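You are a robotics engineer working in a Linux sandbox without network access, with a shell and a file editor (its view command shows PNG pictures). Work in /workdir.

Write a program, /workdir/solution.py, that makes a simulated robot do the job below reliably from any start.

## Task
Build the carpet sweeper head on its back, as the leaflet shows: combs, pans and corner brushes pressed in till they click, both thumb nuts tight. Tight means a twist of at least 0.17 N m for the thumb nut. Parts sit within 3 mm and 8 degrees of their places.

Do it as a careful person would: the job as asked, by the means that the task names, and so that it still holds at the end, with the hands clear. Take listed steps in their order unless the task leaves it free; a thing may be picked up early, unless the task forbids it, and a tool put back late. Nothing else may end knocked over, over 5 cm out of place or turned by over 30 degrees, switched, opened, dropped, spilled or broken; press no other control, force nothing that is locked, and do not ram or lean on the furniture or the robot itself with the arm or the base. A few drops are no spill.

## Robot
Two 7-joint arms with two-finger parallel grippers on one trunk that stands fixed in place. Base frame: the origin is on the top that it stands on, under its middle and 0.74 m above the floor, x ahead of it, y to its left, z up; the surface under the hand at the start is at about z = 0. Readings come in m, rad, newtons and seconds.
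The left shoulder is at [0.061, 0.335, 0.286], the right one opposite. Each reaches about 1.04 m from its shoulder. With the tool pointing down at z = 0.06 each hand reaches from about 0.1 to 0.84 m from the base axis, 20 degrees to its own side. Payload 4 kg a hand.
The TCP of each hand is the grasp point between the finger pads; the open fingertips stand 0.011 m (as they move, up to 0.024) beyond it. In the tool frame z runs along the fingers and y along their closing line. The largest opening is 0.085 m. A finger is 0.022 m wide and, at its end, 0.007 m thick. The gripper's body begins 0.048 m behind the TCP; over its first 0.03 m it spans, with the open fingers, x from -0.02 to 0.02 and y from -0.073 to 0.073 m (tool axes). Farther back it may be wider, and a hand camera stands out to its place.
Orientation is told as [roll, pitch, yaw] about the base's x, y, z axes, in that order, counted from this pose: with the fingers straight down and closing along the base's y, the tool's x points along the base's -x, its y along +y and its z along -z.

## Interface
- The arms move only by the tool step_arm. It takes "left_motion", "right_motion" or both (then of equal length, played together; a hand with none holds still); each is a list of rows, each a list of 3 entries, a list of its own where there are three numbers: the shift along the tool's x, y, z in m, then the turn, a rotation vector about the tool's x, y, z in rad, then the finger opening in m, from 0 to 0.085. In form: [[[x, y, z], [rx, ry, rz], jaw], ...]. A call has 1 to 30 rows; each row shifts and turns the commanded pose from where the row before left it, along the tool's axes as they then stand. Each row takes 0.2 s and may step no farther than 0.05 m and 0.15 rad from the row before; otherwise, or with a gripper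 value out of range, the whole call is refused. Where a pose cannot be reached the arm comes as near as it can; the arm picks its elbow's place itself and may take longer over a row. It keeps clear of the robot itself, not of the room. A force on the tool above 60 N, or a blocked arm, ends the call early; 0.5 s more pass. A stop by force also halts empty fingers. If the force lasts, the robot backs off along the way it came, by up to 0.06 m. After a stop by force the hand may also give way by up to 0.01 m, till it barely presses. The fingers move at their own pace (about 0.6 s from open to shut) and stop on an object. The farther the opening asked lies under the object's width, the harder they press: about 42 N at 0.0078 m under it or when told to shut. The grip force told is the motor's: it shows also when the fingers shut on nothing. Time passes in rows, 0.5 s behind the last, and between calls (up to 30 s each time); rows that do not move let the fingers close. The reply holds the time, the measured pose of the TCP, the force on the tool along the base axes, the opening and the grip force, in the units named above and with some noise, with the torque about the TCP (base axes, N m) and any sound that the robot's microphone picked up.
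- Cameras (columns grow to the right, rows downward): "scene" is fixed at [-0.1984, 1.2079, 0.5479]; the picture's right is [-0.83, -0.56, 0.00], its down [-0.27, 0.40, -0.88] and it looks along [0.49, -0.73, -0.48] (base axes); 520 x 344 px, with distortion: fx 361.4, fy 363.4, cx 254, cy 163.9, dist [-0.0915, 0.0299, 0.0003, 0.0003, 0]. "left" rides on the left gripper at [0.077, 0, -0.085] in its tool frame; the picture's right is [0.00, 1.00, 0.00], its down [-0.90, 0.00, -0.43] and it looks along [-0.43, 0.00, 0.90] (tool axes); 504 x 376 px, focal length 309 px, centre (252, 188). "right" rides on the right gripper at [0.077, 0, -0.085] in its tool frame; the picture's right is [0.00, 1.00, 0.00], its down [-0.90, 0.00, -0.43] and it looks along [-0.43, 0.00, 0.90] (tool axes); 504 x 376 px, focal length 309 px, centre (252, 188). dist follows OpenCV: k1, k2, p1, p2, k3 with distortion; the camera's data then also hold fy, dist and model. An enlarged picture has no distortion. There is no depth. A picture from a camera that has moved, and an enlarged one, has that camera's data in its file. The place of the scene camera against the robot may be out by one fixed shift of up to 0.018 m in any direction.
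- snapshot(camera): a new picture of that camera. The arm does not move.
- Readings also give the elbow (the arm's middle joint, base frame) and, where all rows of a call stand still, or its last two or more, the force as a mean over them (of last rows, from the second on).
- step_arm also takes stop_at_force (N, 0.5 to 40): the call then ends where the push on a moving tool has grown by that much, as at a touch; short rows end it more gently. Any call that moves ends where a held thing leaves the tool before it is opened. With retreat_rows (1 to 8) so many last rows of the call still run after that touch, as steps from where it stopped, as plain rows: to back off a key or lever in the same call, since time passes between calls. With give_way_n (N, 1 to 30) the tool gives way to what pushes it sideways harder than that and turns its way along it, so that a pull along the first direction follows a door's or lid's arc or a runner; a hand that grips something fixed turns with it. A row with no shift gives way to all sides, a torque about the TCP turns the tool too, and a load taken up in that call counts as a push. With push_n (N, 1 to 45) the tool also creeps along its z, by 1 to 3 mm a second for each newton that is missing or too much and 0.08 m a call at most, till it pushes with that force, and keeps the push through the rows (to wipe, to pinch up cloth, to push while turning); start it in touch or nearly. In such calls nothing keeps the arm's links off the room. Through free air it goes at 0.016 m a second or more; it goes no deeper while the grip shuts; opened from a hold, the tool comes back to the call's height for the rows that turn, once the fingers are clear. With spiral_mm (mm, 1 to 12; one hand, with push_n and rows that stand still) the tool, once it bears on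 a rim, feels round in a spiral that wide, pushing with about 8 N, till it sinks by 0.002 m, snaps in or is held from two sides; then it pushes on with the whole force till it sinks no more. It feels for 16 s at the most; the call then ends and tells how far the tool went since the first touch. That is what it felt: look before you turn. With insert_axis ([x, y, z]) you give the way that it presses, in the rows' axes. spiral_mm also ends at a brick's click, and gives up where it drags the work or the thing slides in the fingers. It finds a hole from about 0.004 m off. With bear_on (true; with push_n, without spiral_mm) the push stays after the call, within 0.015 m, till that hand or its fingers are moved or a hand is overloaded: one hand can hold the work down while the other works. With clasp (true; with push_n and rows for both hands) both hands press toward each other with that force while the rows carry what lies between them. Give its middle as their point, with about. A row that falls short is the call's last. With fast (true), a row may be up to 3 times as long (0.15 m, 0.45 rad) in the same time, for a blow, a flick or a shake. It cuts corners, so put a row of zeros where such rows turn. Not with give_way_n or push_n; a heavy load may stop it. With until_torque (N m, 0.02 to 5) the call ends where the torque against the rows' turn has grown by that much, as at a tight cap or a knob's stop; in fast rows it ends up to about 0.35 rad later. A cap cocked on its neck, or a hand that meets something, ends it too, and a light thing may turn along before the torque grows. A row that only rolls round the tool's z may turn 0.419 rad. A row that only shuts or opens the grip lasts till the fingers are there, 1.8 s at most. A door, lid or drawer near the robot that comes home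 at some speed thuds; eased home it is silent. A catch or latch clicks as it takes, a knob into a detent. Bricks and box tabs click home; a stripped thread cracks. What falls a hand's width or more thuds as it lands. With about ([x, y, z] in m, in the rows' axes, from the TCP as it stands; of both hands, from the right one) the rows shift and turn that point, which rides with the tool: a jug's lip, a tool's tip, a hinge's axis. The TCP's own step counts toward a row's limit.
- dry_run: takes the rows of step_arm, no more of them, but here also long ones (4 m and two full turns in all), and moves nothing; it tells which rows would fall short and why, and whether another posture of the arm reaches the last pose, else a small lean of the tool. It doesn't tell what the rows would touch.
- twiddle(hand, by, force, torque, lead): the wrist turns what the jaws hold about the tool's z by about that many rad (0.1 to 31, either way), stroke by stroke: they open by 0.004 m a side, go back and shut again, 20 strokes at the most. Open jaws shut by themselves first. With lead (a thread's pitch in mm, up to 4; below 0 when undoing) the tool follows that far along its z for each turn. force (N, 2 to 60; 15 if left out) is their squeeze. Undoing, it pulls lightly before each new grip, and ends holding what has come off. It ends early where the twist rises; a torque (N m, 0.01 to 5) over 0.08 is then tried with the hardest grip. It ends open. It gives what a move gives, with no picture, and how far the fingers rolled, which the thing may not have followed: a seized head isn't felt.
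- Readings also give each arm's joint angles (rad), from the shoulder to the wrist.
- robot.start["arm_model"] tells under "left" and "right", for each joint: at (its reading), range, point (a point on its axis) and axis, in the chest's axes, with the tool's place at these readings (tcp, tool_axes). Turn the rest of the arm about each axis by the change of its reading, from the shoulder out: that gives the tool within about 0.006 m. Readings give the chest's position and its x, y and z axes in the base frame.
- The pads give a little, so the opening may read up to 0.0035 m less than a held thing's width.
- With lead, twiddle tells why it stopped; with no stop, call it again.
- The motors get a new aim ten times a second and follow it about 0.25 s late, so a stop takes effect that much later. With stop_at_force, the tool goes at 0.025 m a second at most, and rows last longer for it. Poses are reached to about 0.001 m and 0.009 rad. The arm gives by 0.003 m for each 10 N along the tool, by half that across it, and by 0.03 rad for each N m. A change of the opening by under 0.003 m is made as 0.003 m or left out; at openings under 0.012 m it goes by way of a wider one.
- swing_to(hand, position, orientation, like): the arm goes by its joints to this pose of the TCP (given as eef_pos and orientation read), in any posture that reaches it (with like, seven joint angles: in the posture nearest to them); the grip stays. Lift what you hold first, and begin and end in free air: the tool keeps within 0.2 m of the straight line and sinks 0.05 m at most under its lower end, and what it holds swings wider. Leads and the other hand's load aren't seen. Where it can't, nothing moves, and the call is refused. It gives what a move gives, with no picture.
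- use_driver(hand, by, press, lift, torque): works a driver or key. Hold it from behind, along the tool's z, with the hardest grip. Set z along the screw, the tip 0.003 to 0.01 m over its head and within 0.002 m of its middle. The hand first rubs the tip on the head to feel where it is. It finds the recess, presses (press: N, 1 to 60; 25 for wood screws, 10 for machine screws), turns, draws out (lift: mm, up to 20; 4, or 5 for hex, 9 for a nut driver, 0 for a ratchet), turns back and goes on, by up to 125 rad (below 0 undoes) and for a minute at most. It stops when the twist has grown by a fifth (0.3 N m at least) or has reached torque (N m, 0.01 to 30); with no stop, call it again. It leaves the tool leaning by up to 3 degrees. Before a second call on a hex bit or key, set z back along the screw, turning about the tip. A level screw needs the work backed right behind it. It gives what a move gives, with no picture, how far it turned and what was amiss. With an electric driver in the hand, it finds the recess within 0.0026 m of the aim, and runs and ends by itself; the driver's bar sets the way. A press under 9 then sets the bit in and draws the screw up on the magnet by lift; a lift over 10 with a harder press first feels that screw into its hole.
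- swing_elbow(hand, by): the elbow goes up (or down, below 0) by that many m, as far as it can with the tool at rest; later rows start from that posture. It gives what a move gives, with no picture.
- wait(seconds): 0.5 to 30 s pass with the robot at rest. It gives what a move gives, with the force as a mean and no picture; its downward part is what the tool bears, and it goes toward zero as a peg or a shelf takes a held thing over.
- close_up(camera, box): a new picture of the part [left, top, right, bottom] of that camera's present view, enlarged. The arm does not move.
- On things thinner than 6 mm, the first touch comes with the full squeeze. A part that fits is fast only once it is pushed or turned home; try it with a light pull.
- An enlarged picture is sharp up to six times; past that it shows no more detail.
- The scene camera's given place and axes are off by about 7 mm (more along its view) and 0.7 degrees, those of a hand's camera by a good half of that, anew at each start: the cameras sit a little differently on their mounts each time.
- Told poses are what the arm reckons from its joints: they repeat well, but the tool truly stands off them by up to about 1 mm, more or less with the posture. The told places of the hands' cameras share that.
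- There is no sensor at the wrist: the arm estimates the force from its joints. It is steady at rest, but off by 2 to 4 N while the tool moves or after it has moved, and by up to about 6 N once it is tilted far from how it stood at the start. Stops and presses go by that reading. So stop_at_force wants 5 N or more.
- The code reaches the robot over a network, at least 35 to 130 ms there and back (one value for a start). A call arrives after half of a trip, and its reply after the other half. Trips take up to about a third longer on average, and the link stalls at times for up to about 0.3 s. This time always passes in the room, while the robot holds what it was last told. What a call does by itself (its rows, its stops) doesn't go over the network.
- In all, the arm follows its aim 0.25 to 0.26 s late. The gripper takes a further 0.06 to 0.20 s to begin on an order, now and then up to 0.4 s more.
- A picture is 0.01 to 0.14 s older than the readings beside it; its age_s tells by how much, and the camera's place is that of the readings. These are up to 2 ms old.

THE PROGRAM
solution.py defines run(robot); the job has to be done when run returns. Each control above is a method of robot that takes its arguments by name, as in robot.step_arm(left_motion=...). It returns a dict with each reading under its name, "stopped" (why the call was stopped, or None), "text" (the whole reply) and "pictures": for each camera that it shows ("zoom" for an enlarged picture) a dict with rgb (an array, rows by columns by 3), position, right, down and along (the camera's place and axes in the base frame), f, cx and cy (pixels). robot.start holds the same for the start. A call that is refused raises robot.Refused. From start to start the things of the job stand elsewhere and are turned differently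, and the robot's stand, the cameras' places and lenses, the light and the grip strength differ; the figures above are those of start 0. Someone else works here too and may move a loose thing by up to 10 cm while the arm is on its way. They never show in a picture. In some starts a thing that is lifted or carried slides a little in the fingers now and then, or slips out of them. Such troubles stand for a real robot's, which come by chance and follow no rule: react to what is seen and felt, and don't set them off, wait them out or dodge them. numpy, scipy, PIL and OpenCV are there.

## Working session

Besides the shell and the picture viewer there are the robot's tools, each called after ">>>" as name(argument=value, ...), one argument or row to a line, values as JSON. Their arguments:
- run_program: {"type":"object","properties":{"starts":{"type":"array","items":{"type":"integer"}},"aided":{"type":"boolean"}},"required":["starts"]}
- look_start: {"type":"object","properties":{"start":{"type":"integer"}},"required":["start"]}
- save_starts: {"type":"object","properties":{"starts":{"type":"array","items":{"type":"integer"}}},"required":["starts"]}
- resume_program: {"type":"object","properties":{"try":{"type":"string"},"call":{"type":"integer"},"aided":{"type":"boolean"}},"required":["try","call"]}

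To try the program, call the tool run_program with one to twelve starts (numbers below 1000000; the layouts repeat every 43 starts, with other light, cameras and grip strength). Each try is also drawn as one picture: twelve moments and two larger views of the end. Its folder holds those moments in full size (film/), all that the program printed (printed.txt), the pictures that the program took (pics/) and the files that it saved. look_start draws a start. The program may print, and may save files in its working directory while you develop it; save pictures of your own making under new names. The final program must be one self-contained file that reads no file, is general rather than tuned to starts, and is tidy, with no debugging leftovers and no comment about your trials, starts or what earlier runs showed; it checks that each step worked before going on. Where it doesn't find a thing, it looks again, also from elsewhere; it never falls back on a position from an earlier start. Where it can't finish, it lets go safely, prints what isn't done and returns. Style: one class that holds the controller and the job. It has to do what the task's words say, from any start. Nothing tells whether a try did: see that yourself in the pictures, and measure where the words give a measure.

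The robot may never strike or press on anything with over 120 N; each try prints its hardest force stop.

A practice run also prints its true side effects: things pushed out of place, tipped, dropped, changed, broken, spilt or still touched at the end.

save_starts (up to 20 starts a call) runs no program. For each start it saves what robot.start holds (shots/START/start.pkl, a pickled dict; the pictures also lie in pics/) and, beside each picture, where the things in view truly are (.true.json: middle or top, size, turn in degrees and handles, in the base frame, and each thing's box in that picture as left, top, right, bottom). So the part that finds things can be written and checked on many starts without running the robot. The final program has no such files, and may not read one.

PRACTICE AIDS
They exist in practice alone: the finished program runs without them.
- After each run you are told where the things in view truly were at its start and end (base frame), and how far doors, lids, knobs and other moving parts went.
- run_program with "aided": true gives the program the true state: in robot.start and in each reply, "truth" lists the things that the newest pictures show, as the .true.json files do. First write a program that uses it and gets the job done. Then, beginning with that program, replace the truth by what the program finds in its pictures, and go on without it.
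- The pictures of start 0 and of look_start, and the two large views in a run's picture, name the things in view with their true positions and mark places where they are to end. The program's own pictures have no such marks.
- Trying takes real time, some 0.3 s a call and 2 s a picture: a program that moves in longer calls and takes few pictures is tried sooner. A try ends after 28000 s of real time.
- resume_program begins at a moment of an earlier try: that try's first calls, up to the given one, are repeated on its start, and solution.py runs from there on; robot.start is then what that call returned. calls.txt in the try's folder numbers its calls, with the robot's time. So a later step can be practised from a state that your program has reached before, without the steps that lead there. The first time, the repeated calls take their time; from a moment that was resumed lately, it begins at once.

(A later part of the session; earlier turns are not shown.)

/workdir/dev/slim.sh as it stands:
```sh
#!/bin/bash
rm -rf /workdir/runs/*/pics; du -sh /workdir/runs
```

```bash
cd /workdir; bash dev/slim.sh; python3 dev/trs.py 042 | cut -c1-600
```

```text
2.3G	/workdir/runs
== 042_start104
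 ok ok ok ok ok ok ok ok ok ok ok ok ok ok ok ok ok ok
== 042_start105
 ok ok ok ok ok ok ok ok ok ok ok ok ok ok ok ok ok ok
== 042_start108
 ok ok ok ok ok ok ok ok ok ok ok ok ok | v103 c621 nut is not in its place F[v105-108 table 1.00 e0 z5] ok ok ok ok | v151 c956 brush slipped out of right hand F[v153-156 table -1.00 ?] | v159 c985 brush is not seen between fingers ok
== 042_start109
 ok ok ok ok ok ok ok ok ok ok ok ok ok ok ok ok ok ok
== 042_start110
 ok ok ok ok ok ok ok ok ok ok ok ok ok ok ok ok ok ok
== 042_start111
 ok ok ok ok ok ok ok ok ok ok ok ok ok ok ok ok ok ok
== 042_start112
 ok ok ok | v28 c169 pan slipped out of left hand F[v30-33 table 1.00 e0 z20]+ F[v38-41 table 1.00 e0 z20] ok ok ok miss5.1 ok ok ok ok ok ok ok | v122 c725 nut slipped out of right hand F[v124-127 prop 0.97 e0 z8] ok | v157 c977 nut spins freely, as it does when upside down ok ok ok ok ok
== 042_start113
 ok ok ok ok ok ok ok ok ok ok ok ok ok ok ok ok ok ok
== 042_start114
 ok ok ok ok ok ok ok ok ok ok ok ok ok | v106 c639 nut slipped out of right hand F[v108-111 table 1.00 e0 z5] ok ok ok ok ok
== 042_start115
 ok ok ok ok ok ok ok ok ok ok ok ok ok ok ok ok ok ok
== 042_start116
 ok ok | v20 c105 pan is not in its place F[v22-25 table 1.00 e0 z20] ok ok ok miss3.9 miss4.8 miss10.3 miss9.1 miss9.2 miss | v56 c304 wheel does not go into its seat ok ok ok ok ok ok ok ok ok ok ok ok ok
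== 042_start117
 ok | v14 c81 comb can't be gripped that way ok ok ok ok ok ok ok ok ok ok ok ok ok ok ok ok ok
```

```bash
cd /workdir; for s in 104 105 109 110 111 113 114 115 117; do rm -rf runs/042_start$s; done; rm -rf runs/041_*; cat dev/build.py; cat src/1_geom.py src/2_models.py
```

```text
import glob,sys
s=''.join(open(f).read().rstrip('\n')+'\n\n\n' for f in sorted(glob.glob('/workdir/src/[0-9]*.py'))).rstrip('\n')+'\n'
if 'final' not in sys.argv:
    s+=open('/workdir/dev/hook.py').read()
    for f in sys.argv[1:]: s+='\n'+open(f).read()
compile(s,'solution.py','exec'); open('/workdir/solution.py','w').write(s); print(len(s.splitlines()),'lines')
"""Build a carpet sweeper head with two arms, in the order of its leaflet.

Every thing is modelled by boxes and cylinders. It is found by its colour and measured by
fitting the model's edges to a hand camera's picture. A held part and its seat are measured
in the same picture, so that the errors of camera and arm drop out. Lengths are in metres,
those of the models in millimetres; a pose is a 4 x 4 matrix.
"""
from contextlib import suppress
from functools import lru_cache, partial
from itertools import product
from types import SimpleNamespace as Record

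import cv2
import numpy as np
from numpy.linalg import inv, norm
from scipy.optimize import linear_sum_assignment
from scipy.spatial import cKDTree
from scipy.spatial.transform import Rotation

MM = 0.001
PI = np.pi
BOTH = (-1, 1)
HANDS = ("left", "right")
OTHER = {"left": "right", "right": "left"}
SIDE = {"left": 1, "right": -1}


# ---------------------------------------------------------------- poses

def pose(position=(0, 0, 0), turn=(0, 0, 0)):
    result = np.eye(4)
    result[:3, :3] = cv2.Rodrigues(np.array(turn, float))[0]
    result[:3, 3] = position
    return result


def shift(x=0.0, y=0.0, z=0.0):
    return pose((x, y, z))


def spin(x=0.0, y=0.0, z=0.0):
    return pose(turn=(x, y, z))


def apply(frame, points):
    return np.asarray(points) @ frame[:3, :3].T + frame[:3, 3]


def turn_of(frame):
    return Rotation.from_matrix(frame[:3, :3]).as_rotvec()


def wrap(angle):
    return (angle + PI) % (2 * PI) - PI


def gap(a, b):
    """Distance between two poses as seen from above."""
    return norm(a[:2, 3] - b[:2, 3])


def upright(frame):
    """The pose at that place and heading that stands flat on the table."""
    return pose((*frame[:2, 3], 0), (0, 0, np.arctan2(frame[1, 0], frame[0, 0])))


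def plumb(tool):
    """The tool's frame, turned about the closing line so that its z points as nearly down as it can."""
    return tool @ spin(y=np.arctan2(-tool[2, 0], -tool[2, 2]))


DOWN = spin(x=PI)
READING_ZERO = spin(y=PI)
NOMINAL_MOUNT = shift(0.0768, 0, -0.0846) @ spin(y=-0.445) @ spin(z=PI / 2)


# ---------------------------------------------------------------- solids

def box(x0, x1, y0, y1, z0, z1, round_about=-1):
    return [min(x0, x1), min(y0, y1), min(z0, z1), max(x0, x1), max(y0, y1), max(z0, z1), round_about]


def post(x, y, radius, z0, z1):
    return box(x - radius, x + radius, y - radius, y + radius, z0, z1, 2)


def axle(radius, x0, x1):
    return box(x0, x1, -radius, radius, -radius, radius, 0)


def solid(blocks):
    """The union of boxes and cylinders."""
    blocks = np.array(blocks, float)
    low, high, axis = blocks[:, :3] * MM, blocks[:, 3:6] * MM, blocks[:, 6].astype(int)
    return Record(middle=(low + high) / 2, half=(high - low) / 2, axis=axis, low=low.min(0), high=high.max(0),
                  radial=(axis[:, None] >= 0) & (np.arange(3) != axis[:, None]),
                  radius=norm(np.maximum(-low.min(0), high.max(0))))


def distance(shape, points):
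    """Signed distance from each point to the solid."""
    offset = np.abs(points[:, None] - shape.middle)
    beyond = offset - shape.half
    is_round = shape.axis >= 0
    if is_round.any():
        radial = shape.radial[is_round]
        rim = norm(offset[:, is_round] * radial, axis=2) - (shape.half[is_round] * radial).max(1)
        end = (beyond[:, is_round] * ~radial).sum(2)
        beyond[:, is_round] = np.stack([rim, end, np.full_like(rim, -1)], 2)
    return (norm(np.maximum(beyond, 0), axis=2) + np.minimum(beyond.max(2), 0)).min(1)


def passages(shape, points, ends, grow):
    """Where the line from each point (0) to its end (1) enters and leaves each block; NaN where it misses."""
    half = np.maximum(shape.half + grow, 0.1 * MM)
    start = (points[:, None] - shape.middle) / half
    way = (ends - points)[:, None] / half + 1e-9
    a = (way * way * shape.radial).sum(2) + 1e-12
    b = (start * way * shape.radial).sum(2)
    square = b * b - a * ((start * start * shape.radial).sum(2) - 1)
    root = np.sqrt(np.maximum(square, 0))
    enter = np.maximum((-start / way - 1 / np.abs(way)).max(2), (-b - root) / a)
    leave = np.minimum((-start / way + 1 / np.abs(way)).min(2), (-b + root) / a)
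    return np.where((square > 0) & (leave > enter), (enter, leave), np.nan)


def crosses(shape, points, eye, grow=-0.05 * MM, behind=False):
    """Whether the solid lies between each point and the eye (or, with behind, anywhere on that line)."""
    enter, leave = passages(shape, points, eye, grow)
    return (np.isfinite(enter) if behind else (leave > 0) & (enter < 1)).any(1)


def spaced(length, step):
    """Evenly spread values within -1..1, about a step apart on that length."""
    count = max(1, round(length / step))
    return (2 * np.arange(count) + 1) / count - 1


def modelled(blocks, step, holes=(), tinted=None, edgeless=()):
    """A solid with samples of its convex edges, and of the inside of its first (tinted) blocks."""
    shape, unit, rows = solid([*blocks, *edgeless]), np.eye(3), []
    shape.step, shape.edged = step * MM, len(blocks)
    for middle, half, axis in zip(shape.middle[:len(blocks)], shape.half, shape.axis):
        for k in range(3) if axis < 0 else [axis]:
            along, a, b = unit[k], unit[(k + 1) % 3], unit[(k + 2) % 3]
            if axis < 0:
                rows += [(middle + half * (t * along + i * a + j * b), along, a, b)
                         for t in spaced(2 * half[k], shape.step) for i in BOTH for j in BOTH]
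                continue
            for angle in PI * spaced(max(2 * PI * half @ a, 10 * shape.step), shape.step):
                out = np.cos(angle) * a + np.sin(angle) * b
                rows += [(middle + half * (out + i * along), np.cross(along, out), out, along) for i in BOTH]
    points, tangents, a, b = np.array(rows).transpose(1, 0, 2)
    filled = sum(distance(shape, points + 0.15 * MM * (i * a + j * b)) < 0 for i in BOTH for j in BOTH)
    shape.points, shape.tangents = points[filled == 1], tangents[filled == 1]
    for radius, z in holes:
        angle = PI * spaced(24, 1)
        out = np.c_[np.cos(angle), np.sin(angle), 0 * angle]
        shape.points = np.r_[shape.points, (radius * out + [0, 0, z]) * MM]
        shape.tangents = np.r_[shape.tangents, np.cross([0, 0, 1], out)]
    cloud = np.random.default_rng(0).uniform(shape.low, shape.high, (3000, 3))
    shape.filling = cloud[distance(solid([*blocks[:tinted], *edgeless]), cloud) < -0.6 * MM][:80]
    return shape


def edges_seen(shape, eye):
    """Points and tangents of the edges and cylinder flanks that show from the eye."""
    points, tangents = [shape.points], [shape.tangents]
    for middle, half, axis, radial in zip(shape.middle[:shape.edged], shape.half, shape.axis, shape.radial):
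        towards, radius = (eye - middle) * radial, (half * radial).max()
        if axis < 0 or norm(towards) < 1.2 * radius:
            continue
        along, cosine = np.eye(3)[axis], radius / norm(towards)
        line = middle + cosine ** 2 * towards + np.outer(spaced(2 * half[axis], shape.step), half * along)
        aside = cosine * np.sqrt(1 - cosine ** 2) * np.cross(along, towards)
        points += [line + aside, line - aside]
        tangents += [np.tile(along, (2 * len(line), 1))]
    points, tangents = np.vstack(points), np.vstack(tangents)
    shown = ~crosses(shape, points, eye)
    return points[shown], tangents[shown]


def skin(shape, step):
    """Points on the surface of a solid, for clearance checks."""
    found = []
    for middle, half, radial in zip(shape.middle, shape.half, shape.radial):
        grid = np.stack(np.meshgrid(*[np.linspace(-1, 1, 2 + int(2 * h / step)) for h in half]), -1).reshape(-1, 3)
        grid = grid[np.abs(grid).max(1) == 1]
        grid /= np.where(radial, np.maximum(1, norm(grid * radial, axis=1))[:, None], 1)
        found.append(middle + half * grid)
    return np.vstack(found)


# ---------------------------------------------------------------- the kit

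def housing_shape():
    blocks = [box(-118, 118, -98, 98, 0, 4)] + [post(s * 135, t * 80, 14.85, 0, 44) for s in BOTH for t in BOTH]
    for s in BOTH:
        blocks += [box(-118, 118, s * 94.85, s * 98, 0, 43.9), box(s * 114.8, s * 118, -98, 98, 0, 43.9),
                   box(-88, 88, s * 37.5, s * 39.5, 1, 8.8), box(-88, 88, s * 54.5, s * 56.5, 1, 8.8),
                   box(s * 86, s * 90.5, -96, 96, 1, 37), box(s * 109.85, s * 116, -96, 96, 1, 37),
                   post(s * 100.2, 0, 7, 1, 44), post(s * 100.2, 0, 3, 1, 59.5),
                   box(-114, 114, s * 97, s * 100.7, 17, 26.2),
                   box(s * 86, s * 90.5, -18.6, 18.6, 1, 44), box(s * 109.85, s * 116, -48.1, 48.1, 1, 44)]
        for t in BOTH:
            blocks += [box(s * 86, s * 90.5, t * 26.4, t * 48.1, 1, 44), box(s * 86, s * 90.5, t * 55.9, t * 96, 1, 44),
                       box(s * 109.85, s * 116, t * 55.9, t * 96, 1, 44), box(s * 116, s * 130, t * 69, t * 91, 0, 40),
                       post(s * 135, t * 80, 2.3, 1, 53.3)]
    return modelled(blocks, 3, tinted=1)


def rack_shape():
    blocks = [box(-95, 95, -25, 25, 0, 4.5)]
    for x in RACK_SLOTS:
        for s in BOTH:
            blocks += [box(x + s * 10.1, x + s * 15.2, y0, y1, 1, top)
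                       for y0, y1, top in ((-12, 12, 27), (-12, -4, 34), (4, 12, 34))]
    return modelled(blocks, 3, tinted=1)


def cradle_shape():
    blocks = [box(-92, 92, -54.6, 54.6, 0, 4.5)]
    for s in BOTH:
        blocks += [box(s * 86, s * 92, y0, y1, 1, top)
                   for y0, y1, top in ((-54.6, 54.6, 25), (-54.6, -40, 32), (-32, 32, 32), (40, 54.6, 32))]
    return modelled(blocks, 3)


RACK_SLOTS = (-78, -26, 26, 78)
SHAPES = {
    "housing": housing_shape(),
    "rack": rack_shape(),
    "cradle": cradle_shape(),
    "comb": modelled([box(-84.9, 84.9, -6.95, 6.95, 0.2, 3.8), box(-70, 70, -1.5, 1.5, 1, 37.7)], 2),
    "pan": modelled([box(-83.1, 83.1, -15.05, 15.05, 0, 1), box(-3, 3, -14.95, 14.95, 1, 39.95)]
                    + [box(-83.5, 83.5, s * 15.95, s * 18.5, 31.8, 32.4) for s in BOTH]
                    + [box(s * 83.55, s * 85.5, -16, 16, 31.8, 32.4) for s in BOTH], 2.5,
                    edgeless=[block for s in BOTH for x, y, z in ((83.1, 15.05, 0.5), (84.3, 16.8, 16)) for block in (
                        box(-x, x, s * (y - 2), s * y, z, z + 16), box(s * (x - 2), s * x, -y, y, z, z + 16))]),
    "wheel": modelled([axle(23.2, -4.5, 4.5), axle(21.7, -6, 6), axle(16.5, -6.25, 6.25), axle(4.5, -9, 9),
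                       axle(3, -13.2, 13.2)], 1.5, tinted=2),
    "roller": modelled([axle(20.5, -64.5, -16.4), axle(20.5, 16.4, 64.5), axle(8.6, -78.2, 78.2),
                        axle(4.9, -85.1, 85.1), axle(3, -89.2, 89.2)], 2, tinted=2),
    "guard": modelled([box(-14.45, 14.45, -27.4, 27.4, 0.2, 7.8)]
                      + [box(s * 9.75, s * 14.45, -82.85, 82.85, 0.2, 7.8) for s in BOTH]
                      + [box(-14.45, 14.45, s * 76.7, s * 82.85, 0.2, 7.8) for s in BOTH], 2,
                      holes=((3.55, 7.9), (3.55, 0.1))),
    "nut": modelled([post(0, 0, 12.4, 0, 10.5)], 1, holes=((3.2, 10.5), (3.2, 0))),
    "brush": modelled([post(0, 0, 13.9, 0.3, 9.8)], 1, edgeless=[post(0, 0, 12.5, 1, 19)]),
}
BULKS = dict(SHAPES, brush=modelled([post(0, 0, 13.9, 0, 19)], 1),
             leaflet=solid([box(-93 + 8.7 * k, 97, -210, 210, 0, 13.3 * (k + 1)) for k in range(20)]),
             wall=solid([box(115, 400, -1500, 1500, 0, 1000)]),
             fence=solid([box(-1000, 1000, 0, 1000, 0, 330)]),
             robot=solid([post(0, 0, 50, 0, 55), post(0, 0, 25, 0, 120), box(-100, 78, -28, 28, 105, 135),
                          post(-60, 0, 42, 105, 145), box(-60, 15, -18, 18, 120, 300),
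                          box(-260, -30, -18, 18, 250, 900), post(60, 330, 47, 0, 340), post(60, -330, 47, 0, 340)]))
SKINS = {kind: skin(BULKS[kind], 0.005) for kind in SHAPES}


def fingertip(opening):
    """How far the fingertips stand beyond the TCP; they move on an arc."""
    return np.sqrt(0.0575 ** 2 - (opening / 2 - 0.0057) ** 2) - 0.0332


@lru_cache(maxsize=None)
def gripper(opening_mm):
    """The hand at that opening: what hides things from its camera, and its surface in three degrees of detail."""
    y, tip = opening_mm / 2, fingertip(opening_mm * MM) / MM
    fingers, links = [], []
    for s in BOTH:
        fingers += [box(-11, 11, s * y, s * (y + 7.5), tip - 37.5, tip),
                    box(-7, 7, s * (y + 7), s * (y + 12), tip - 37.5, tip - 6)]
        links += [box(-14, 14, s * y, s * (y + 18), tip - 52, tip - 36),
                  box(-20, 20, s * y, s * (y + 32), tip - 62, tip - 43),
                  box(-20, 20, 0, s * (y / 2 + 52), -100, tip - 60)]
    body = [post(0, 0, 47, -330, -85), box(35, 104, -16, 16, -118, -76), box(-62, -35, -18, 18, -110, -66),
            box(30, 88, -46, 46, -165, -125)]
    return Record(shape=solid(fingers + links), fingers=skin(solid(fingers), 0.005),
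                  links=skin(solid(links), 0.014), body=skin(solid(body), 0.03))


OPEN_PADS = modelled([block for s in BOTH for block in (
    box(-10.95, 11, s * 42.85, s * 49.55, -26.8, 7.8), box(0, 11.2, s * 44.27, s * 49.55, -25.8, 6.8),
    box(-8.5, 8.5, s * 42.85, s * 49.55, 0, 10.8))], 1.2)
```

```bash
cd /workdir; sed -n 1,150p src/3_vision.py; cat src/4_finding.py
```

```text
# ---------------------------------------------------------------- pictures

def make_view(picture, tool, mount, opening):
    image = cv2.GaussianBlur(picture["rgb"].astype(np.float32), (0, 0), 0.7)
    return Record(image=image, tool=tool, camera=tool @ mount, f=picture["f"], masks={},
                  centre=np.array([picture["cx"], picture["cy"]]) - 0.5,
                  hand=(gripper(round(opening / MM)).shape, tool))


def project(view, points):
    local = (points - view.camera[:3, 3]) @ view.camera[:3, :3]
    return local[..., :2] / np.maximum(local[..., 2:], 0.01) * view.f + view.centre


def rays(view, pixels):
    flat = (pixels - view.centre) / view.f
    return np.c_[flat, np.ones(len(flat))] @ view.camera[:3, :3].T


def on_level(view, pixels, z):
    """Where the pixels' rays meet the level z."""
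    way, eye = rays(view, pixels), view.camera[:3, 3]
    return eye + way * ((z - eye[2]) / np.minimum(way[:, 2:], -0.05))


def in_frame(view, pixels, border=3):
    return ((pixels > border) & (pixels < np.array(view.image.shape[1::-1]) - 1 - border)).all(-1)


def sample(image, pixels, outside=None):
    border = cv2.BORDER_REPLICATE if outside is None else cv2.BORDER_CONSTANT
    return cv2.remap(image, np.clip(pixels, -9, 9999).astype(np.float32), None, cv2.INTER_LINEAR,
                     borderMode=border, borderValue=outside or 0)


def covered(view, points, blockers, grow=1.2 * MM):
    """Whether each point is hidden by one of the (shape, pose) pairs."""
    hidden = np.zeros(len(points), bool)
    for shape, frame in blockers:
        back = inv(frame)
        hidden |= crosses(shape, apply(back, points), apply(back, view.camera[:3, 3]), grow)
    return hidden


def depth_map(view, solids, grow=0.0):
    """For each pixel, the depth of the nearest of the (shape, pose) pairs; infinite where there is none."""
    rows, columns = view.image.shape[:2]
    grid = np.mgrid[1:rows:3, 1:columns:3][::-1].transpose(1, 2, 0)
    eye, ways = view.camera[:3, 3], rays(view, grid.reshape(-1, 2))
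    depth = np.full(len(ways), np.inf)
    for shape, frame in solids:
        near = norm(np.cross(ways, frame[:3, 3] - eye), axis=1) < (shape.radius + grow) * norm(ways, axis=1)
        enter = passages(shape, apply(inv(frame), [eye]), apply(inv(frame), eye + ways[near]), grow)[0]
        depth[near] = np.minimum(depth[near], np.where(enter > 0, enter, np.inf).min(1))
    return cv2.resize(depth.reshape(grid.shape[:2]).astype(np.float32), (columns, rows),
                      interpolation=cv2.INTER_NEAREST)


def colour_mask(view, colour):
    """1 where the picture has that colour, 0 where it has not, and NaN behind the fingers."""
    if not view.masks:
        image = view.image
        light = image.max(2)
        plain = (light - image.min(2) < 0.3 * light) & (light > 0.7 * np.percentile(light, 70))
        grey = np.median(image[plain], axis=0) if plain.sum() > 500 else np.full(3, 140.0)
        tint = (image / grey).astype(np.float32)
        hue, strength, value = cv2.split(cv2.cvtColor(tint, cv2.COLOR_RGB2HSV))
        vivid = strength * value > 0.05
        around = cv2.morphologyEx(cv2.blur(value, (3, 3)), cv2.MORPH_CLOSE, patch(view, 0.045))
        red = vivid & ((hue < 14) | (hue > 340)) & (strength > 0.38)
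        green = (hue > 75) & (hue < 170) & (strength > 0.17) & (strength * value > 0.035)
        excess_green, nearby = np.maximum(tint[..., 1] - tint[..., [0, 2]].max(2), 0), np.ones((11, 11))
        fingers = np.isfinite(depth_map(view, [view.hand], 1.5 * MM))
        masks = {
            "red": red | (strength > 0.3) & cv2.morphologyEx(np.uint8(red), cv2.MORPH_CLOSE, patch(view, 0.12)),
            "yellow": vivid & (hue > 36) & (hue < 68) & (strength > np.clip(1.5 - value, 0.16, 0.55)),
            "wood": vivid & (hue > 15) & (hue < 43) & (strength > 0.27),
            "green": green,
            "greenness": 1.5 * excess_green / (cv2.dilate(excess_green, nearby)
                                               + 0.06 * cv2.dilate(value, nearby) + 0.01),
            "tufted": cv2.morphologyEx(green | speckled(view, value, strength < 0.45, green),
                                       cv2.MORPH_CLOSE, disc(view, 0.008)),
            "blue": vivid & (hue > 195) & (hue < 235) & (strength > 0.38),
            "dark": (value < 0.62 * around) & (strength * value < 0.13),
            "inked": (strength > 0.3) | (value < 0.6 * around),
            "bare": (strength < 0.22) & (value > 0.7 * around),
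            "bristly": solidified((mottling(value, disc(view, 0.007), 0.02) > 0.22)
                                  & (hue > 8) & (hue < 42) & (strength > 0.25),
                                  disc(view, 0.005), disc(view, 0.014)),
            "grey": solidified(edged(view, value) & (strength < 0.22) & (value > 0.25 * around),
                               disc(view, 0), disc(view, 0.007))}
        view.masks = {name: np.where(fingers, np.nan, mask).astype(np.float32) for name, mask in masks.items()}
    return view.masks[colour]


def patch(view, width, form=cv2.MORPH_RECT):
    """A square of pixels that is about that wide on the table."""
    return cv2.getStructuringElement(form, (max(3, int(width * view.f / view.camera[2, 3]) | 1),) * 2)


def disc(view, width):
    return patch(view, width, cv2.MORPH_ELLIPSE)


def speckled(view, value, pale, body):
    """Where the picture is speckled as by tufts of bristles, on a body or not; from afar they show as corners only."""
    if view.camera[2, 3] > 0.31:
        speckle = np.sqrt(np.abs(cv2.cornerMinEigenVal(value, 5))) > 0.028 * (cv2.blur(value, (5, 5)) + 0.05)
        return cv2.erode(cv2.morphologyEx(np.uint8(speckle & pale), cv2.MORPH_OPEN, disc(view, 0.016)), disc(view, 0))
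    least = np.where(cv2.dilate(np.uint8(body), disc(view, 0.036)), 0.1, 0.2)
    tufts = pale & (mottling(value, disc(view, 0.005), 0.07) > least)
    return solidified(tufts | body, disc(view, 0.003), disc(view, 0.01))


def mottling(value, grain, floor):
    """How strongly light and dark alternate within the size of that grain."""
    high, low = (cv2.morphologyEx(value, way, grain) for way in (cv2.MORPH_CLOSE, cv2.MORPH_OPEN))
    return (high - low) / (high + floor)


def edged(view, value):
    """Where sharp edges lie close together, as they do on a wheel but not on the table of the same colour."""
    detail = np.abs(value - cv2.GaussianBlur(value, (0, 0), 1.6))
    sharp = detail > np.maximum(0.022 * (value + 0.15), 5 * np.percentile(detail, 35))
    return cv2.erode(solidified(sharp, disc(view, 0.014), disc(view, 0.008)), np.ones((3, 3)))


def solidified(mask, gaps, specks):
    """The mask with gaps of one size filled and specks of another taken away."""
    return cv2.morphologyEx(cv2.morphologyEx(np.uint8(mask), cv2.MORPH_CLOSE, gaps), cv2.MORPH_OPEN, specks)


def search(score, spread, count=1000, rounds=4):
    """Random search around zero that narrows down on the best trials; score(trials, fineness)."""
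    random = np.random.default_rng(1)
    best = np.zeros((1, len(spread)))
    for k in range(rounds):
        noise = random.normal(size=(count, len(spread))) * spread * (0.6 * 0.45 ** k if k else 1.2)
        trials = np.r_[best, best[random.integers(len(best), size=count)] + noise]
        scores = score(trials, 0.5 ** k)
        best = trials[np.argsort(-scores)[:max(3, 24 >> k)]]
    return best[0], scores.max()


def visible_edges(shape, frame, view, blockers, outline):
    """Points on the edges of a solid or a tracing that are in sight, and the direction across each edge."""
    eye = apply(inv(frame), view.camera[:3, 3])
    is_tracing = not hasattr(shape, "middle")
    points, tangents = (shape.points, shape.tangents) if is_tracing else edges_seen(shape, eye)
    keep = in_frame(view, project(view, apply(frame, points)))
# ---------------------------------------------------------------- finding things

COLOURS = {"housing": "red", "rack": "wood", "cradle": "wood", "comb": "yellow", "pan": "blue", "wheel": "grey",
           "roller": "bristly", "guard": "dark", "nut": "yellow", "brush": "tufted"}
TILTS = {"comb": (0, 1.728), "brush": (0, PI / 2, PI), "nut": (0, PI / 2, PI)}
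ALIKE = {"comb": ("nut",), "nut": ("comb",), "wheel": ("guard", "brush"), "guard": ("wheel", "roller")}
ON_TABLE = (0.004, 0.004, 0.0005, 0.003, 0.003, 0.03)
PROPPED = (0.002, 0.002, 0.002, 0.05, 0.05, 0.05)


def new_thing(kind, frame, base=None, seat=None, lost=False, propped=False):
    """A thing on the table, on a base or propped anyhow; with its seat, and the places where it was missed."""
    return Record(kind=kind, frame=frame, base=base, seat=seat, lost=lost, propped=propped, mistaken=[])


def resting(kind, tilt=0.0):
    """The pose of a thing that rests on the table at the origin, tipped about its x."""
    points = apply(spin(x=tilt), SKINS[kind])
    low, high = points.min(0), points.max(0)
    return shift(0, -(low[1] + high[1]) / 2, -low[2]) @ spin(x=tilt)


def levelled(kind, frame):
    """The resting pose nearest to that pose."""
    rest = max((resting(kind, s * tilt) for tilt in TILTS.get(kind, [0]) for s in BOTH),
               key=lambda rest: rest[2, :3] @ frame[2, :3])
    return upright(frame @ inv(rest)) @ rest


def laid_flat(kind, frame):
    """The resting pose that a part at that pose, or at one that looks the same, is nearest to."""
    return min((levelled(kind, same) for same in frame @ SYMMETRIES[kind]), key=lambda flat: apart(kind, flat, frame))


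def apart(kind, a, b):
    """How far a part at one pose stands out from itself at another."""
    return distance(BULKS[kind], apply(inv(a) @ b, SKINS[kind][::7])).max()


def contents(kind, frame):
    """Kind and pose of the parts that a full holder bears."""
    if kind == "rack":
        return [("wheel", frame @ shift(x * MM, 0, 0.030)) for x in RACK_SLOTS]
    return [("roller", frame @ shift(0, s * 0.036, 0.028)) for s in BOTH if kind == "cradle"]


def placed(trials, points):
    """The points, turned and shifted on the table by each trial (x, y, yaw)."""
    flat = (points[:, 0] + 1j * points[:, 1]) * np.exp(1j * trials[:, 2:]) + trials[:, :1] + 1j * trials[:, 1:2]
    return np.stack([flat.real, flat.imag, np.broadcast_to(points[:, 2], flat.shape)], -1)


def coverage(views, colour, points):
    """For each set of points, the share of their sightings that show the colour."""
    total = count = 0
    for view in views:
        values = sample(colour_mask(view, colour), project(view, points), outside=np.nan)
        total, count = total + np.nansum(values, -1), count + np.isfinite(values).sum(-1)
    return total / np.maximum(count, 0.8 * points.shape[-2])


def best_places(views, colour, inside, outside, trials, spread, offsets):
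    """Near the best trial, with each of the offsets, the place where only the inside points show the colour."""
    def score(some):
        return coverage(views, colour, placed(some, inside)) - 0.7 * coverage(views, colour, placed(some, outside))

    for start in trials[score(trials).argmax()] + offsets:
        change, best = search(lambda some, _: score(start + some), np.array(spread), count=200)
        x, y, yaw = start + change
        yield pose((x, y, 0), (0, 0, yaw)), best


@lru_cache(maxsize=None)
def probes(kind, tilt):
    """Points within a resting thing, and points on the table around it."""
    rest, shape = resting(kind, tilt), SHAPES[kind]
    reach = shape.radius + 0.02
    ground = np.random.default_rng(0).uniform((-reach, -reach, 0), (reach, reach, 0), (4000, 3))
    outline = apply(rest, SKINS[kind])[:, :2]
    away = cKDTree(outline).query(ground[:, :2])[0]
    return apply(rest, shape.filling), ground[(away > 0.004) & (away < 0.011)][:60]


def shown_share(view, points):
    """The share of the points that lie in the picture and not behind the fingers."""
    return np.isfinite(sample(colour_mask(view, "red"), project(view, points)[None], outside=np.nan)).mean()


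def sightings(kind, views, tilts, others, near=None, within=0.0):
    """Things of a kind that rest on the table beside the others, the likeliest first.

    With near, only those within that distance of this pose.
    """
    shape, colour, random, found = SHAPES[kind], COLOURS[kind], np.random.default_rng(2), []
    size = np.sort(shape.high - shape.low)
    for view in views:
        mask = cv2.morphologyEx(np.uint8(colour_mask(view, colour) == 1), cv2.MORPH_CLOSE,
                                patch(view, 0.018 if kind == "rack" else 0.004))
        count, labels, stats, _ = cv2.connectedComponentsWithStats(mask)
        areas = stats[:, cv2.CC_STAT_AREA] * (view.camera[2, 3] / view.f) ** 2 / (size[1] * size[2])
        for label in np.flatnonzero((areas > 0.08) & (areas < 12) & (np.arange(count) > 0)):
            pixels = random.permutation(np.argwhere(labels == label)[:, ::-1])[:500]
            spots = on_level(view, pixels, size[0] / 2)
            spots = spots[~covered(view, spots, bulks(others), grow=0.002)]
            if near is not None:
                spots = spots[norm(spots[:, :2] - near[:2, 3], axis=1) < within + shape.radius]
            for _ in range(3):
                spots = spots[~covered(view, spots, bulks(found), grow=0.006)]
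                if areas[label] * len(spots) < (0.2 if areas[label] > 0.5 else 0.06) * len(pixels):
                    break
                thing = max((fit for tilt in tilts for fit in fit_blob(kind, views, tilt, spots, random)),
                            key=lambda fit: fit.quality, default=None)
                if thing is None or thing.quality < 0.3:
                    break
                found.append(thing)
    found = [thing for thing in found if near is None or gap(thing.frame, near) < within]
    found = [thing for thing in found if stands_free(thing, views, others)]
    found.sort(key=lambda thing: -thing.quality)
    return [a for k, a in enumerate(found) if not any(overlap(a, b) for b in found[:k])]


def stands_free(thing, views, others):
    """Whether a sighting is more than a piece of some other thing."""
    points = apply(thing.frame, SHAPES[thing.kind].filling)
    return not any(overlap(thing, other, -0.002) for other in others) and any(
        shown_share(view, points) > 0.3 and covered(view, points, bulks(others)).mean() < 0.5 for view in views)


def overlap(a, b, grow=0.004):
    points = apply(inv(b.frame) @ a.frame, SHAPES[a.kind].filling)
    return np.mean(distance(BULKS[b.kind], points) < grow) > 0.15


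def bulks(things):
    return [(BULKS[thing.kind], thing.frame) for thing in things]


def fit_blob(kind, views, tilt, spots, random):
    """Lay a resting thing over the spots of a coloured blob, in each way that gives about the same outline."""
    shape, colour = SHAPES[kind], COLOURS[kind]
    shares = [shown_share(view, spots) for view in views]
    views = [views[k] for k in np.argsort(shares)[::-1][:3] if shares[k] > 0]
    trials = np.c_[spots[random.integers(len(spots), size=700), :2], random.uniform(-PI, PI, 700)]
    turns = (0, PI / 2) if kind == "housing" else (0, PI) if 0 < tilt < PI else (0,)
    for place, score in best_places(views, colour, *probes(kind, tilt), trials,
                                    (0.15 * shape.radius,) * 2 + (0.12,), np.outer(turns, (0, 0, 1))):
        if score > 0.35:
            frame = place @ resting(kind, tilt)
            shown = [shown_share(view, apply(frame, shape.filling)) for view in views]
            fits = [measure(kind, frame, view, 2.5, [(SHAPES[part], at) for part, at in contents(kind, frame)])
                    for view, share in zip(views, shown) if share >= 0.9 * max(shown)]
            frame, quality = max(fits, key=lambda fit: np.nan_to_num(fit[1]))
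            yield Record(kind=kind, frame=frame, quality=np.nan_to_num(quality) * likeness(kind, frame, views))


def measure(kind, frame, view, doubt, blockers):
    """Fit a resting thing, first to its colour's outline and then to its edges; gives pose and share of edges."""
    spread = np.multiply(ON_TABLE, (doubt, doubt, 1, 1, 1, doubt))
    frame, outline = align(BULKS[kind], frame, [view], spread, None, blockers, COLOURS[kind])
    frame, edges = fit_edges(kind, frame, [view], np.multiply(ON_TABLE, 0.5), blockers)
    weight = {"wheel": 0, "roller": 0, "housing": 0.3}.get(kind, 0.5)
    return frame, edges if np.isnan(outline) else weight * outline + (1 - weight) * edges


def fit_edges(kind, frame, views, spread, blockers, about=None):
    """Fit a thing to its edges; a brush to the outline of its green body or, where its tufts hide that, to theirs."""
    if kind != "brush":
        return align(SHAPES[kind], frame, views, spread, about, blockers)
    eyes = apply(inv(frame), [view.camera[:3, 3] for view in views])
    oblique = [view for view, eye in zip(views, eyes) if eye[2] < 0.96 * norm(eye)]
    if oblique:
        return align(SHAPES[kind], frame, oblique, spread, about, blockers, "greenness")
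    return align(BULKS[kind], frame, views, spread, about, blockers, "tufted")


def best_fit(kind, guesses, view, blockers, about=None, margin=0.0):
    """Of the fits from several guesses, each a pose and its spread, the one that has the most edges in place.

    A later guess has to win by that margin.
    """
    fits = [fit_edges(kind, frame, [view], spread, blockers, about) for frame, spread in guesses]
    return fits[max(range(len(fits)), key=lambda k: fits[k][1] - margin * k)]


def likeness(kind, frame, views):
    """How well the colours within a thing's outline bear it out, from 0 to 1."""
    filling = apply(frame, SHAPES[kind].filling)[None]
    share = coverage(views, COLOURS[kind], filling)[0]
    if kind == "brush":
        share *= min(1, 0.6 + 4 * max(coverage([view], "green", filling)[0] for view in views))
        share *= min(1, 1.3 - coverage(views, "dark", filling)[0])
    return share


def evidence(kind, view, things):
    """What a picture shows of that kind's colour beside the known things, in blobs, and how far these things are."""
    alike = [thing for thing in things if thing.kind not in SHAPES or thing.kind in (kind, *ALIKE.get(kind, ()))]
    known = solidified(np.isfinite(depth_map(view, bulks(alike), 0.002)), disc(view, 0.02), disc(view, 0))
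    mask = np.where(known, np.nan, colour_mask(view, COLOURS[kind]))
    count, labels = cv2.connectedComponents(solidified(mask == 1, disc(view, 0.004), disc(view, 0)))
    size = np.sort(SHAPES[kind].high - SHAPES[kind].low)
    blobs = [np.argwhere(labels == label)[:, ::-1] for label in range(1, count)]
    blobs = [blob for blob in blobs if len(blob) * (view.camera[2, 3] / view.f) ** 2 > 0.1 * size[0] * size[2]]
    return Record(view=view, mask=mask, blobs=blobs, depth=np.minimum(depth_map(view, bulks(things), -0.001), 9),
                  outside=cv2.distanceTransform(np.uint8(mask == 0), cv2.DIST_L2, 3))


def blob_near(seen, point, reach):
    """The pixels of those blobs whose middles lie about within reach of a point."""
    eye = seen.view.camera[:3, 3]
    away = np.array([norm(blob.mean(0) - project(seen.view, point)) * norm(point - eye) / seen.view.f
                     for blob in seen.blobs])
    return np.vstack([np.zeros((0, 2))] + [blob for blob, far in zip(seen.blobs, away) if far < reach])


def misfit(kind, frames, seen, blob, tolerance):
    """For each pose, how much of the part would show where its colour doesn't, plus how much of the blob is left."""
    view, cloud = seen.view, SHAPES[kind].filling
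    points = cloud @ frames[:, :3, :3].transpose(0, 2, 1) + frames[:, None, :3, 3]
    pixels, depth = project(view, points).astype(np.float32), (points - view.camera[:3, 3]) @ view.camera[:3, 2]
    scale = depth.mean(1, keepdims=True) / view.f / tolerance
    astray = sample(seen.outside, pixels, outside=0) * (depth < sample(seen.depth, pixels)) * scale
    some = blob[::1 + len(blob) // 50].astype(np.float32)
    spare = np.sqrt(np.maximum(((pixels ** 2).sum(2)[..., None] - 2 * pixels @ some.T).min(1)
                               + (some ** 2).sum(1), 0)) * scale
    return (2 * (astray / (1 + astray)).mean(1) + (spare / (3 + spare)).sum(1) / max(1, len(some))
            + np.maximum(0.001 - points[..., 2].min(1), 0) / (10 * tolerance))


def outlined(kind, sights, starts, rounds):
    """From these poses, narrow down on the one at which a part best covers the blobs of (evidence, blob) pairs."""
    random, shape = np.random.default_rng(4), SHAPES[kind]
    middle, frames = shift(*shape.filling.mean(0)), starts
    extent = norm(np.cross(np.eye(3)[:, None], shape.filling - middle[:3, 3]), axis=2).max(1)
    for step in 0.0008 * 1.45 ** np.arange(rounds)[::-1]:
        costs = sum(misfit(kind, frames, *sight, 2 * step) for sight in sights)
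        frames = frames[np.argsort(costs)[:3 + int(2500 * step)]]
        noise = np.tile(np.eye(4), (400, 1, 1))
        noise[:, :3, :3] = Rotation.from_rotvec(random.normal(size=(400, 3)) * step / extent).as_matrix()
        noise[:, :3, 3] = random.normal(size=(400, 3)) * 0.6 * step
        frames = np.r_[frames, random.choice(frames, 400) @ middle @ noise @ inv(middle)]
    return frames[0]


def first_guesses(kind, point):
    """Poses of a part around a point, half of them nearly level."""
    random, shape = np.random.default_rng(5), SHAPES[kind]
    angles = random.uniform(-PI, PI, (2000, 3))
    angles[:1000, :2] = np.round(angles[:1000, :2] * (2 / PI, 0.3)) * PI / 2
    frames = np.tile(np.eye(4), (len(angles), 1, 1))
    frames[:, :3, :3] = Rotation.from_euler("xyz", angles).as_matrix()
    frames[:, :3, 3] = point + random.normal(size=angles.shape) * (0.2 * shape.radius, 0.2 * shape.radius, 0.015)
    return frames @ shift(*-shape.filling.mean(0))


def agreement(kind, frame, sights):
    """How well a part at that pose and the blobs cover each other, from 0 to 1."""
    shares, shape = [], SHAPES[kind]
    for seen, blob in sights:
        view, points = seen.view, apply(frame, shape.filling)
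        pixels, eye = project(view, points)[None], view.camera[:3, 3]
        shown = (points - eye) @ view.camera[:3, 2] < sample(seen.depth, pixels)[0]
        inside = sample(seen.mask.astype(np.float32), pixels, outside=np.nan)[0, shown]
        ends = apply(inv(frame), eye + rays(view, blob[::1 + len(blob) // 200]))
        explained = crosses(BULKS[kind], ends, apply(inv(frame), eye), 0.0015)
        shares.append((np.nansum(inside) / max(15, np.isfinite(inside).sum(), 0.7 * len(inside)),
                       explained.sum() / max(1, len(ends))))
    return np.mean(shares, axis=0).prod()


def strays(kind, view, things):
    """Places where a picture may show a part of that kind that is none of the things, each with its likelihood."""
    seen = evidence(kind, view, things)
    for blob in sorted(seen.blobs, key=len, reverse=True)[:8]:
        point = on_level(view, blob, 0.025).mean(0)
        sights = [(seen, blob_near(seen, point, 0.1 if kind == "roller" else 0.002))]
        frame = outlined(kind, sights, first_guesses(kind, point)[::2], 6)
        edges = fit_edges(kind, frame, [view], np.multiply(PROPPED, 2), bulks(things))[1]
        yield Record(frame=pose(point), quality=(np.nan_to_num(edges) + agreement(kind, frame, sights)) / 2)


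def identify(kind, views, point, things, niches):
    """The pose of a part near a point, from close pictures: lying on the table, in one of the niches, or propped."""
    def refined(frame, propped):
        spread = np.multiply(PROPPED, 1.5) if propped else ON_TABLE
        frame = fit_edges(kind, frame, views, spread, bulks(things))[0]
        option = new_thing(kind, frame if propped else levelled(kind, frame), propped=propped)
        edges = [fit_edges(kind, option.frame, [view], np.divide(spread, 4), bulks(things))[1] for view in views]
        sunk = np.mean(clearance(apply(option.frame, SKINS[kind]), things) < -0.001)
        option.quality = (np.mean(np.nan_to_num(edges)) + agreement(kind, option.frame, sights)) / 2 - 2 * sunk
        option.rank = (option.quality + 0.02 * option.frame[2, 2] - 0.06 * propped
                       + right_way_up(kind, option.frame, views))
        return option

    shape, middle, options = SHAPES[kind], shift(*SHAPES[kind].filling.mean(0)), []
    sights = [(seen, blob_near(seen, point, shape.radius + 0.012))
              for seen in (evidence(kind, view, things) for view in views)]
    rough = outlined(kind, sights, first_guesses(kind, point), 9)
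    for turn in VARIANTS[kind]:
        frame = outlined(kind, sights, (rough @ middle @ turn @ inv(middle))[None], 1 if kind == "wheel" else 5)
        options.append(refined(max(frame @ FLIPS[kind], key=lambda flipped: flipped[2, 2]), True))
        options.append(refined(laid_flat(kind, options[-1].frame), False))
    options += [refined(niche.frame, True) for niche in niches if gap(niche.frame @ middle, rough @ middle) < 0.02]
    best = max(options, key=lambda option: option.rank)
    found = min((niche for niche in niches if niche.base and apart(kind, niche.frame, best.frame) < 0.0022),
                key=lambda niche: apart(kind, niche.frame, best.frame), default=best)
    found.quality = best.quality
    return found


def right_way_up(kind, frame, views):
    """A bonus for a brush whose body lies where the green is; it shows mostly green only from below."""
    if kind != "brush":
        return 0
    filling = SHAPES[kind].filling
    body, tufts = (coverage(views, "green", apply(frame, filling[side * (filling[:, 2] - 0.01) > 0])[None])[0]
                   for side in BOTH)
    return 0.3 * (body - tufts + frame[2, 2] * (0.65 - (body + tufts) / 2))


def find_leaflet(views, housing):
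    """The leaflet stands behind the housing; its nine red drawings give its place."""
    def face(across, up):
        return np.array([(-0.097 + 0.55 * u, a, 0.835 * u) for a in across for u in up])

    columns = (-0.135, 0, 0.135)
    drawings = face([y + d for y in columns for d in (-0.025, 0, 0.025)],
                    [u + d for u in (0.047, 0.122, 0.214) for d in (-0.008, 0.008)])
    margins = np.r_[face((-0.205, -0.069, 0.069, 0.205), np.linspace(0.01, 0.26, 8)),
                    face(np.linspace(-0.2, 0.2, 9), (0.003, 0.085, 0.17, 0.27))]
    behind = np.add((*housing[:2, 3], 0), (0.31, 0, 0))
    trials = np.random.default_rng(3).uniform(-1, 1, (3000, 3)) * (0.15, 0.15, 0.5) + behind
    fits = best_places(views, "inked", drawings, margins, trials, (0.02, 0.02, 0.08), np.outer(columns, (0, 1, 0)))
    return max(fits, key=lambda fit: fit[1])[0]
```

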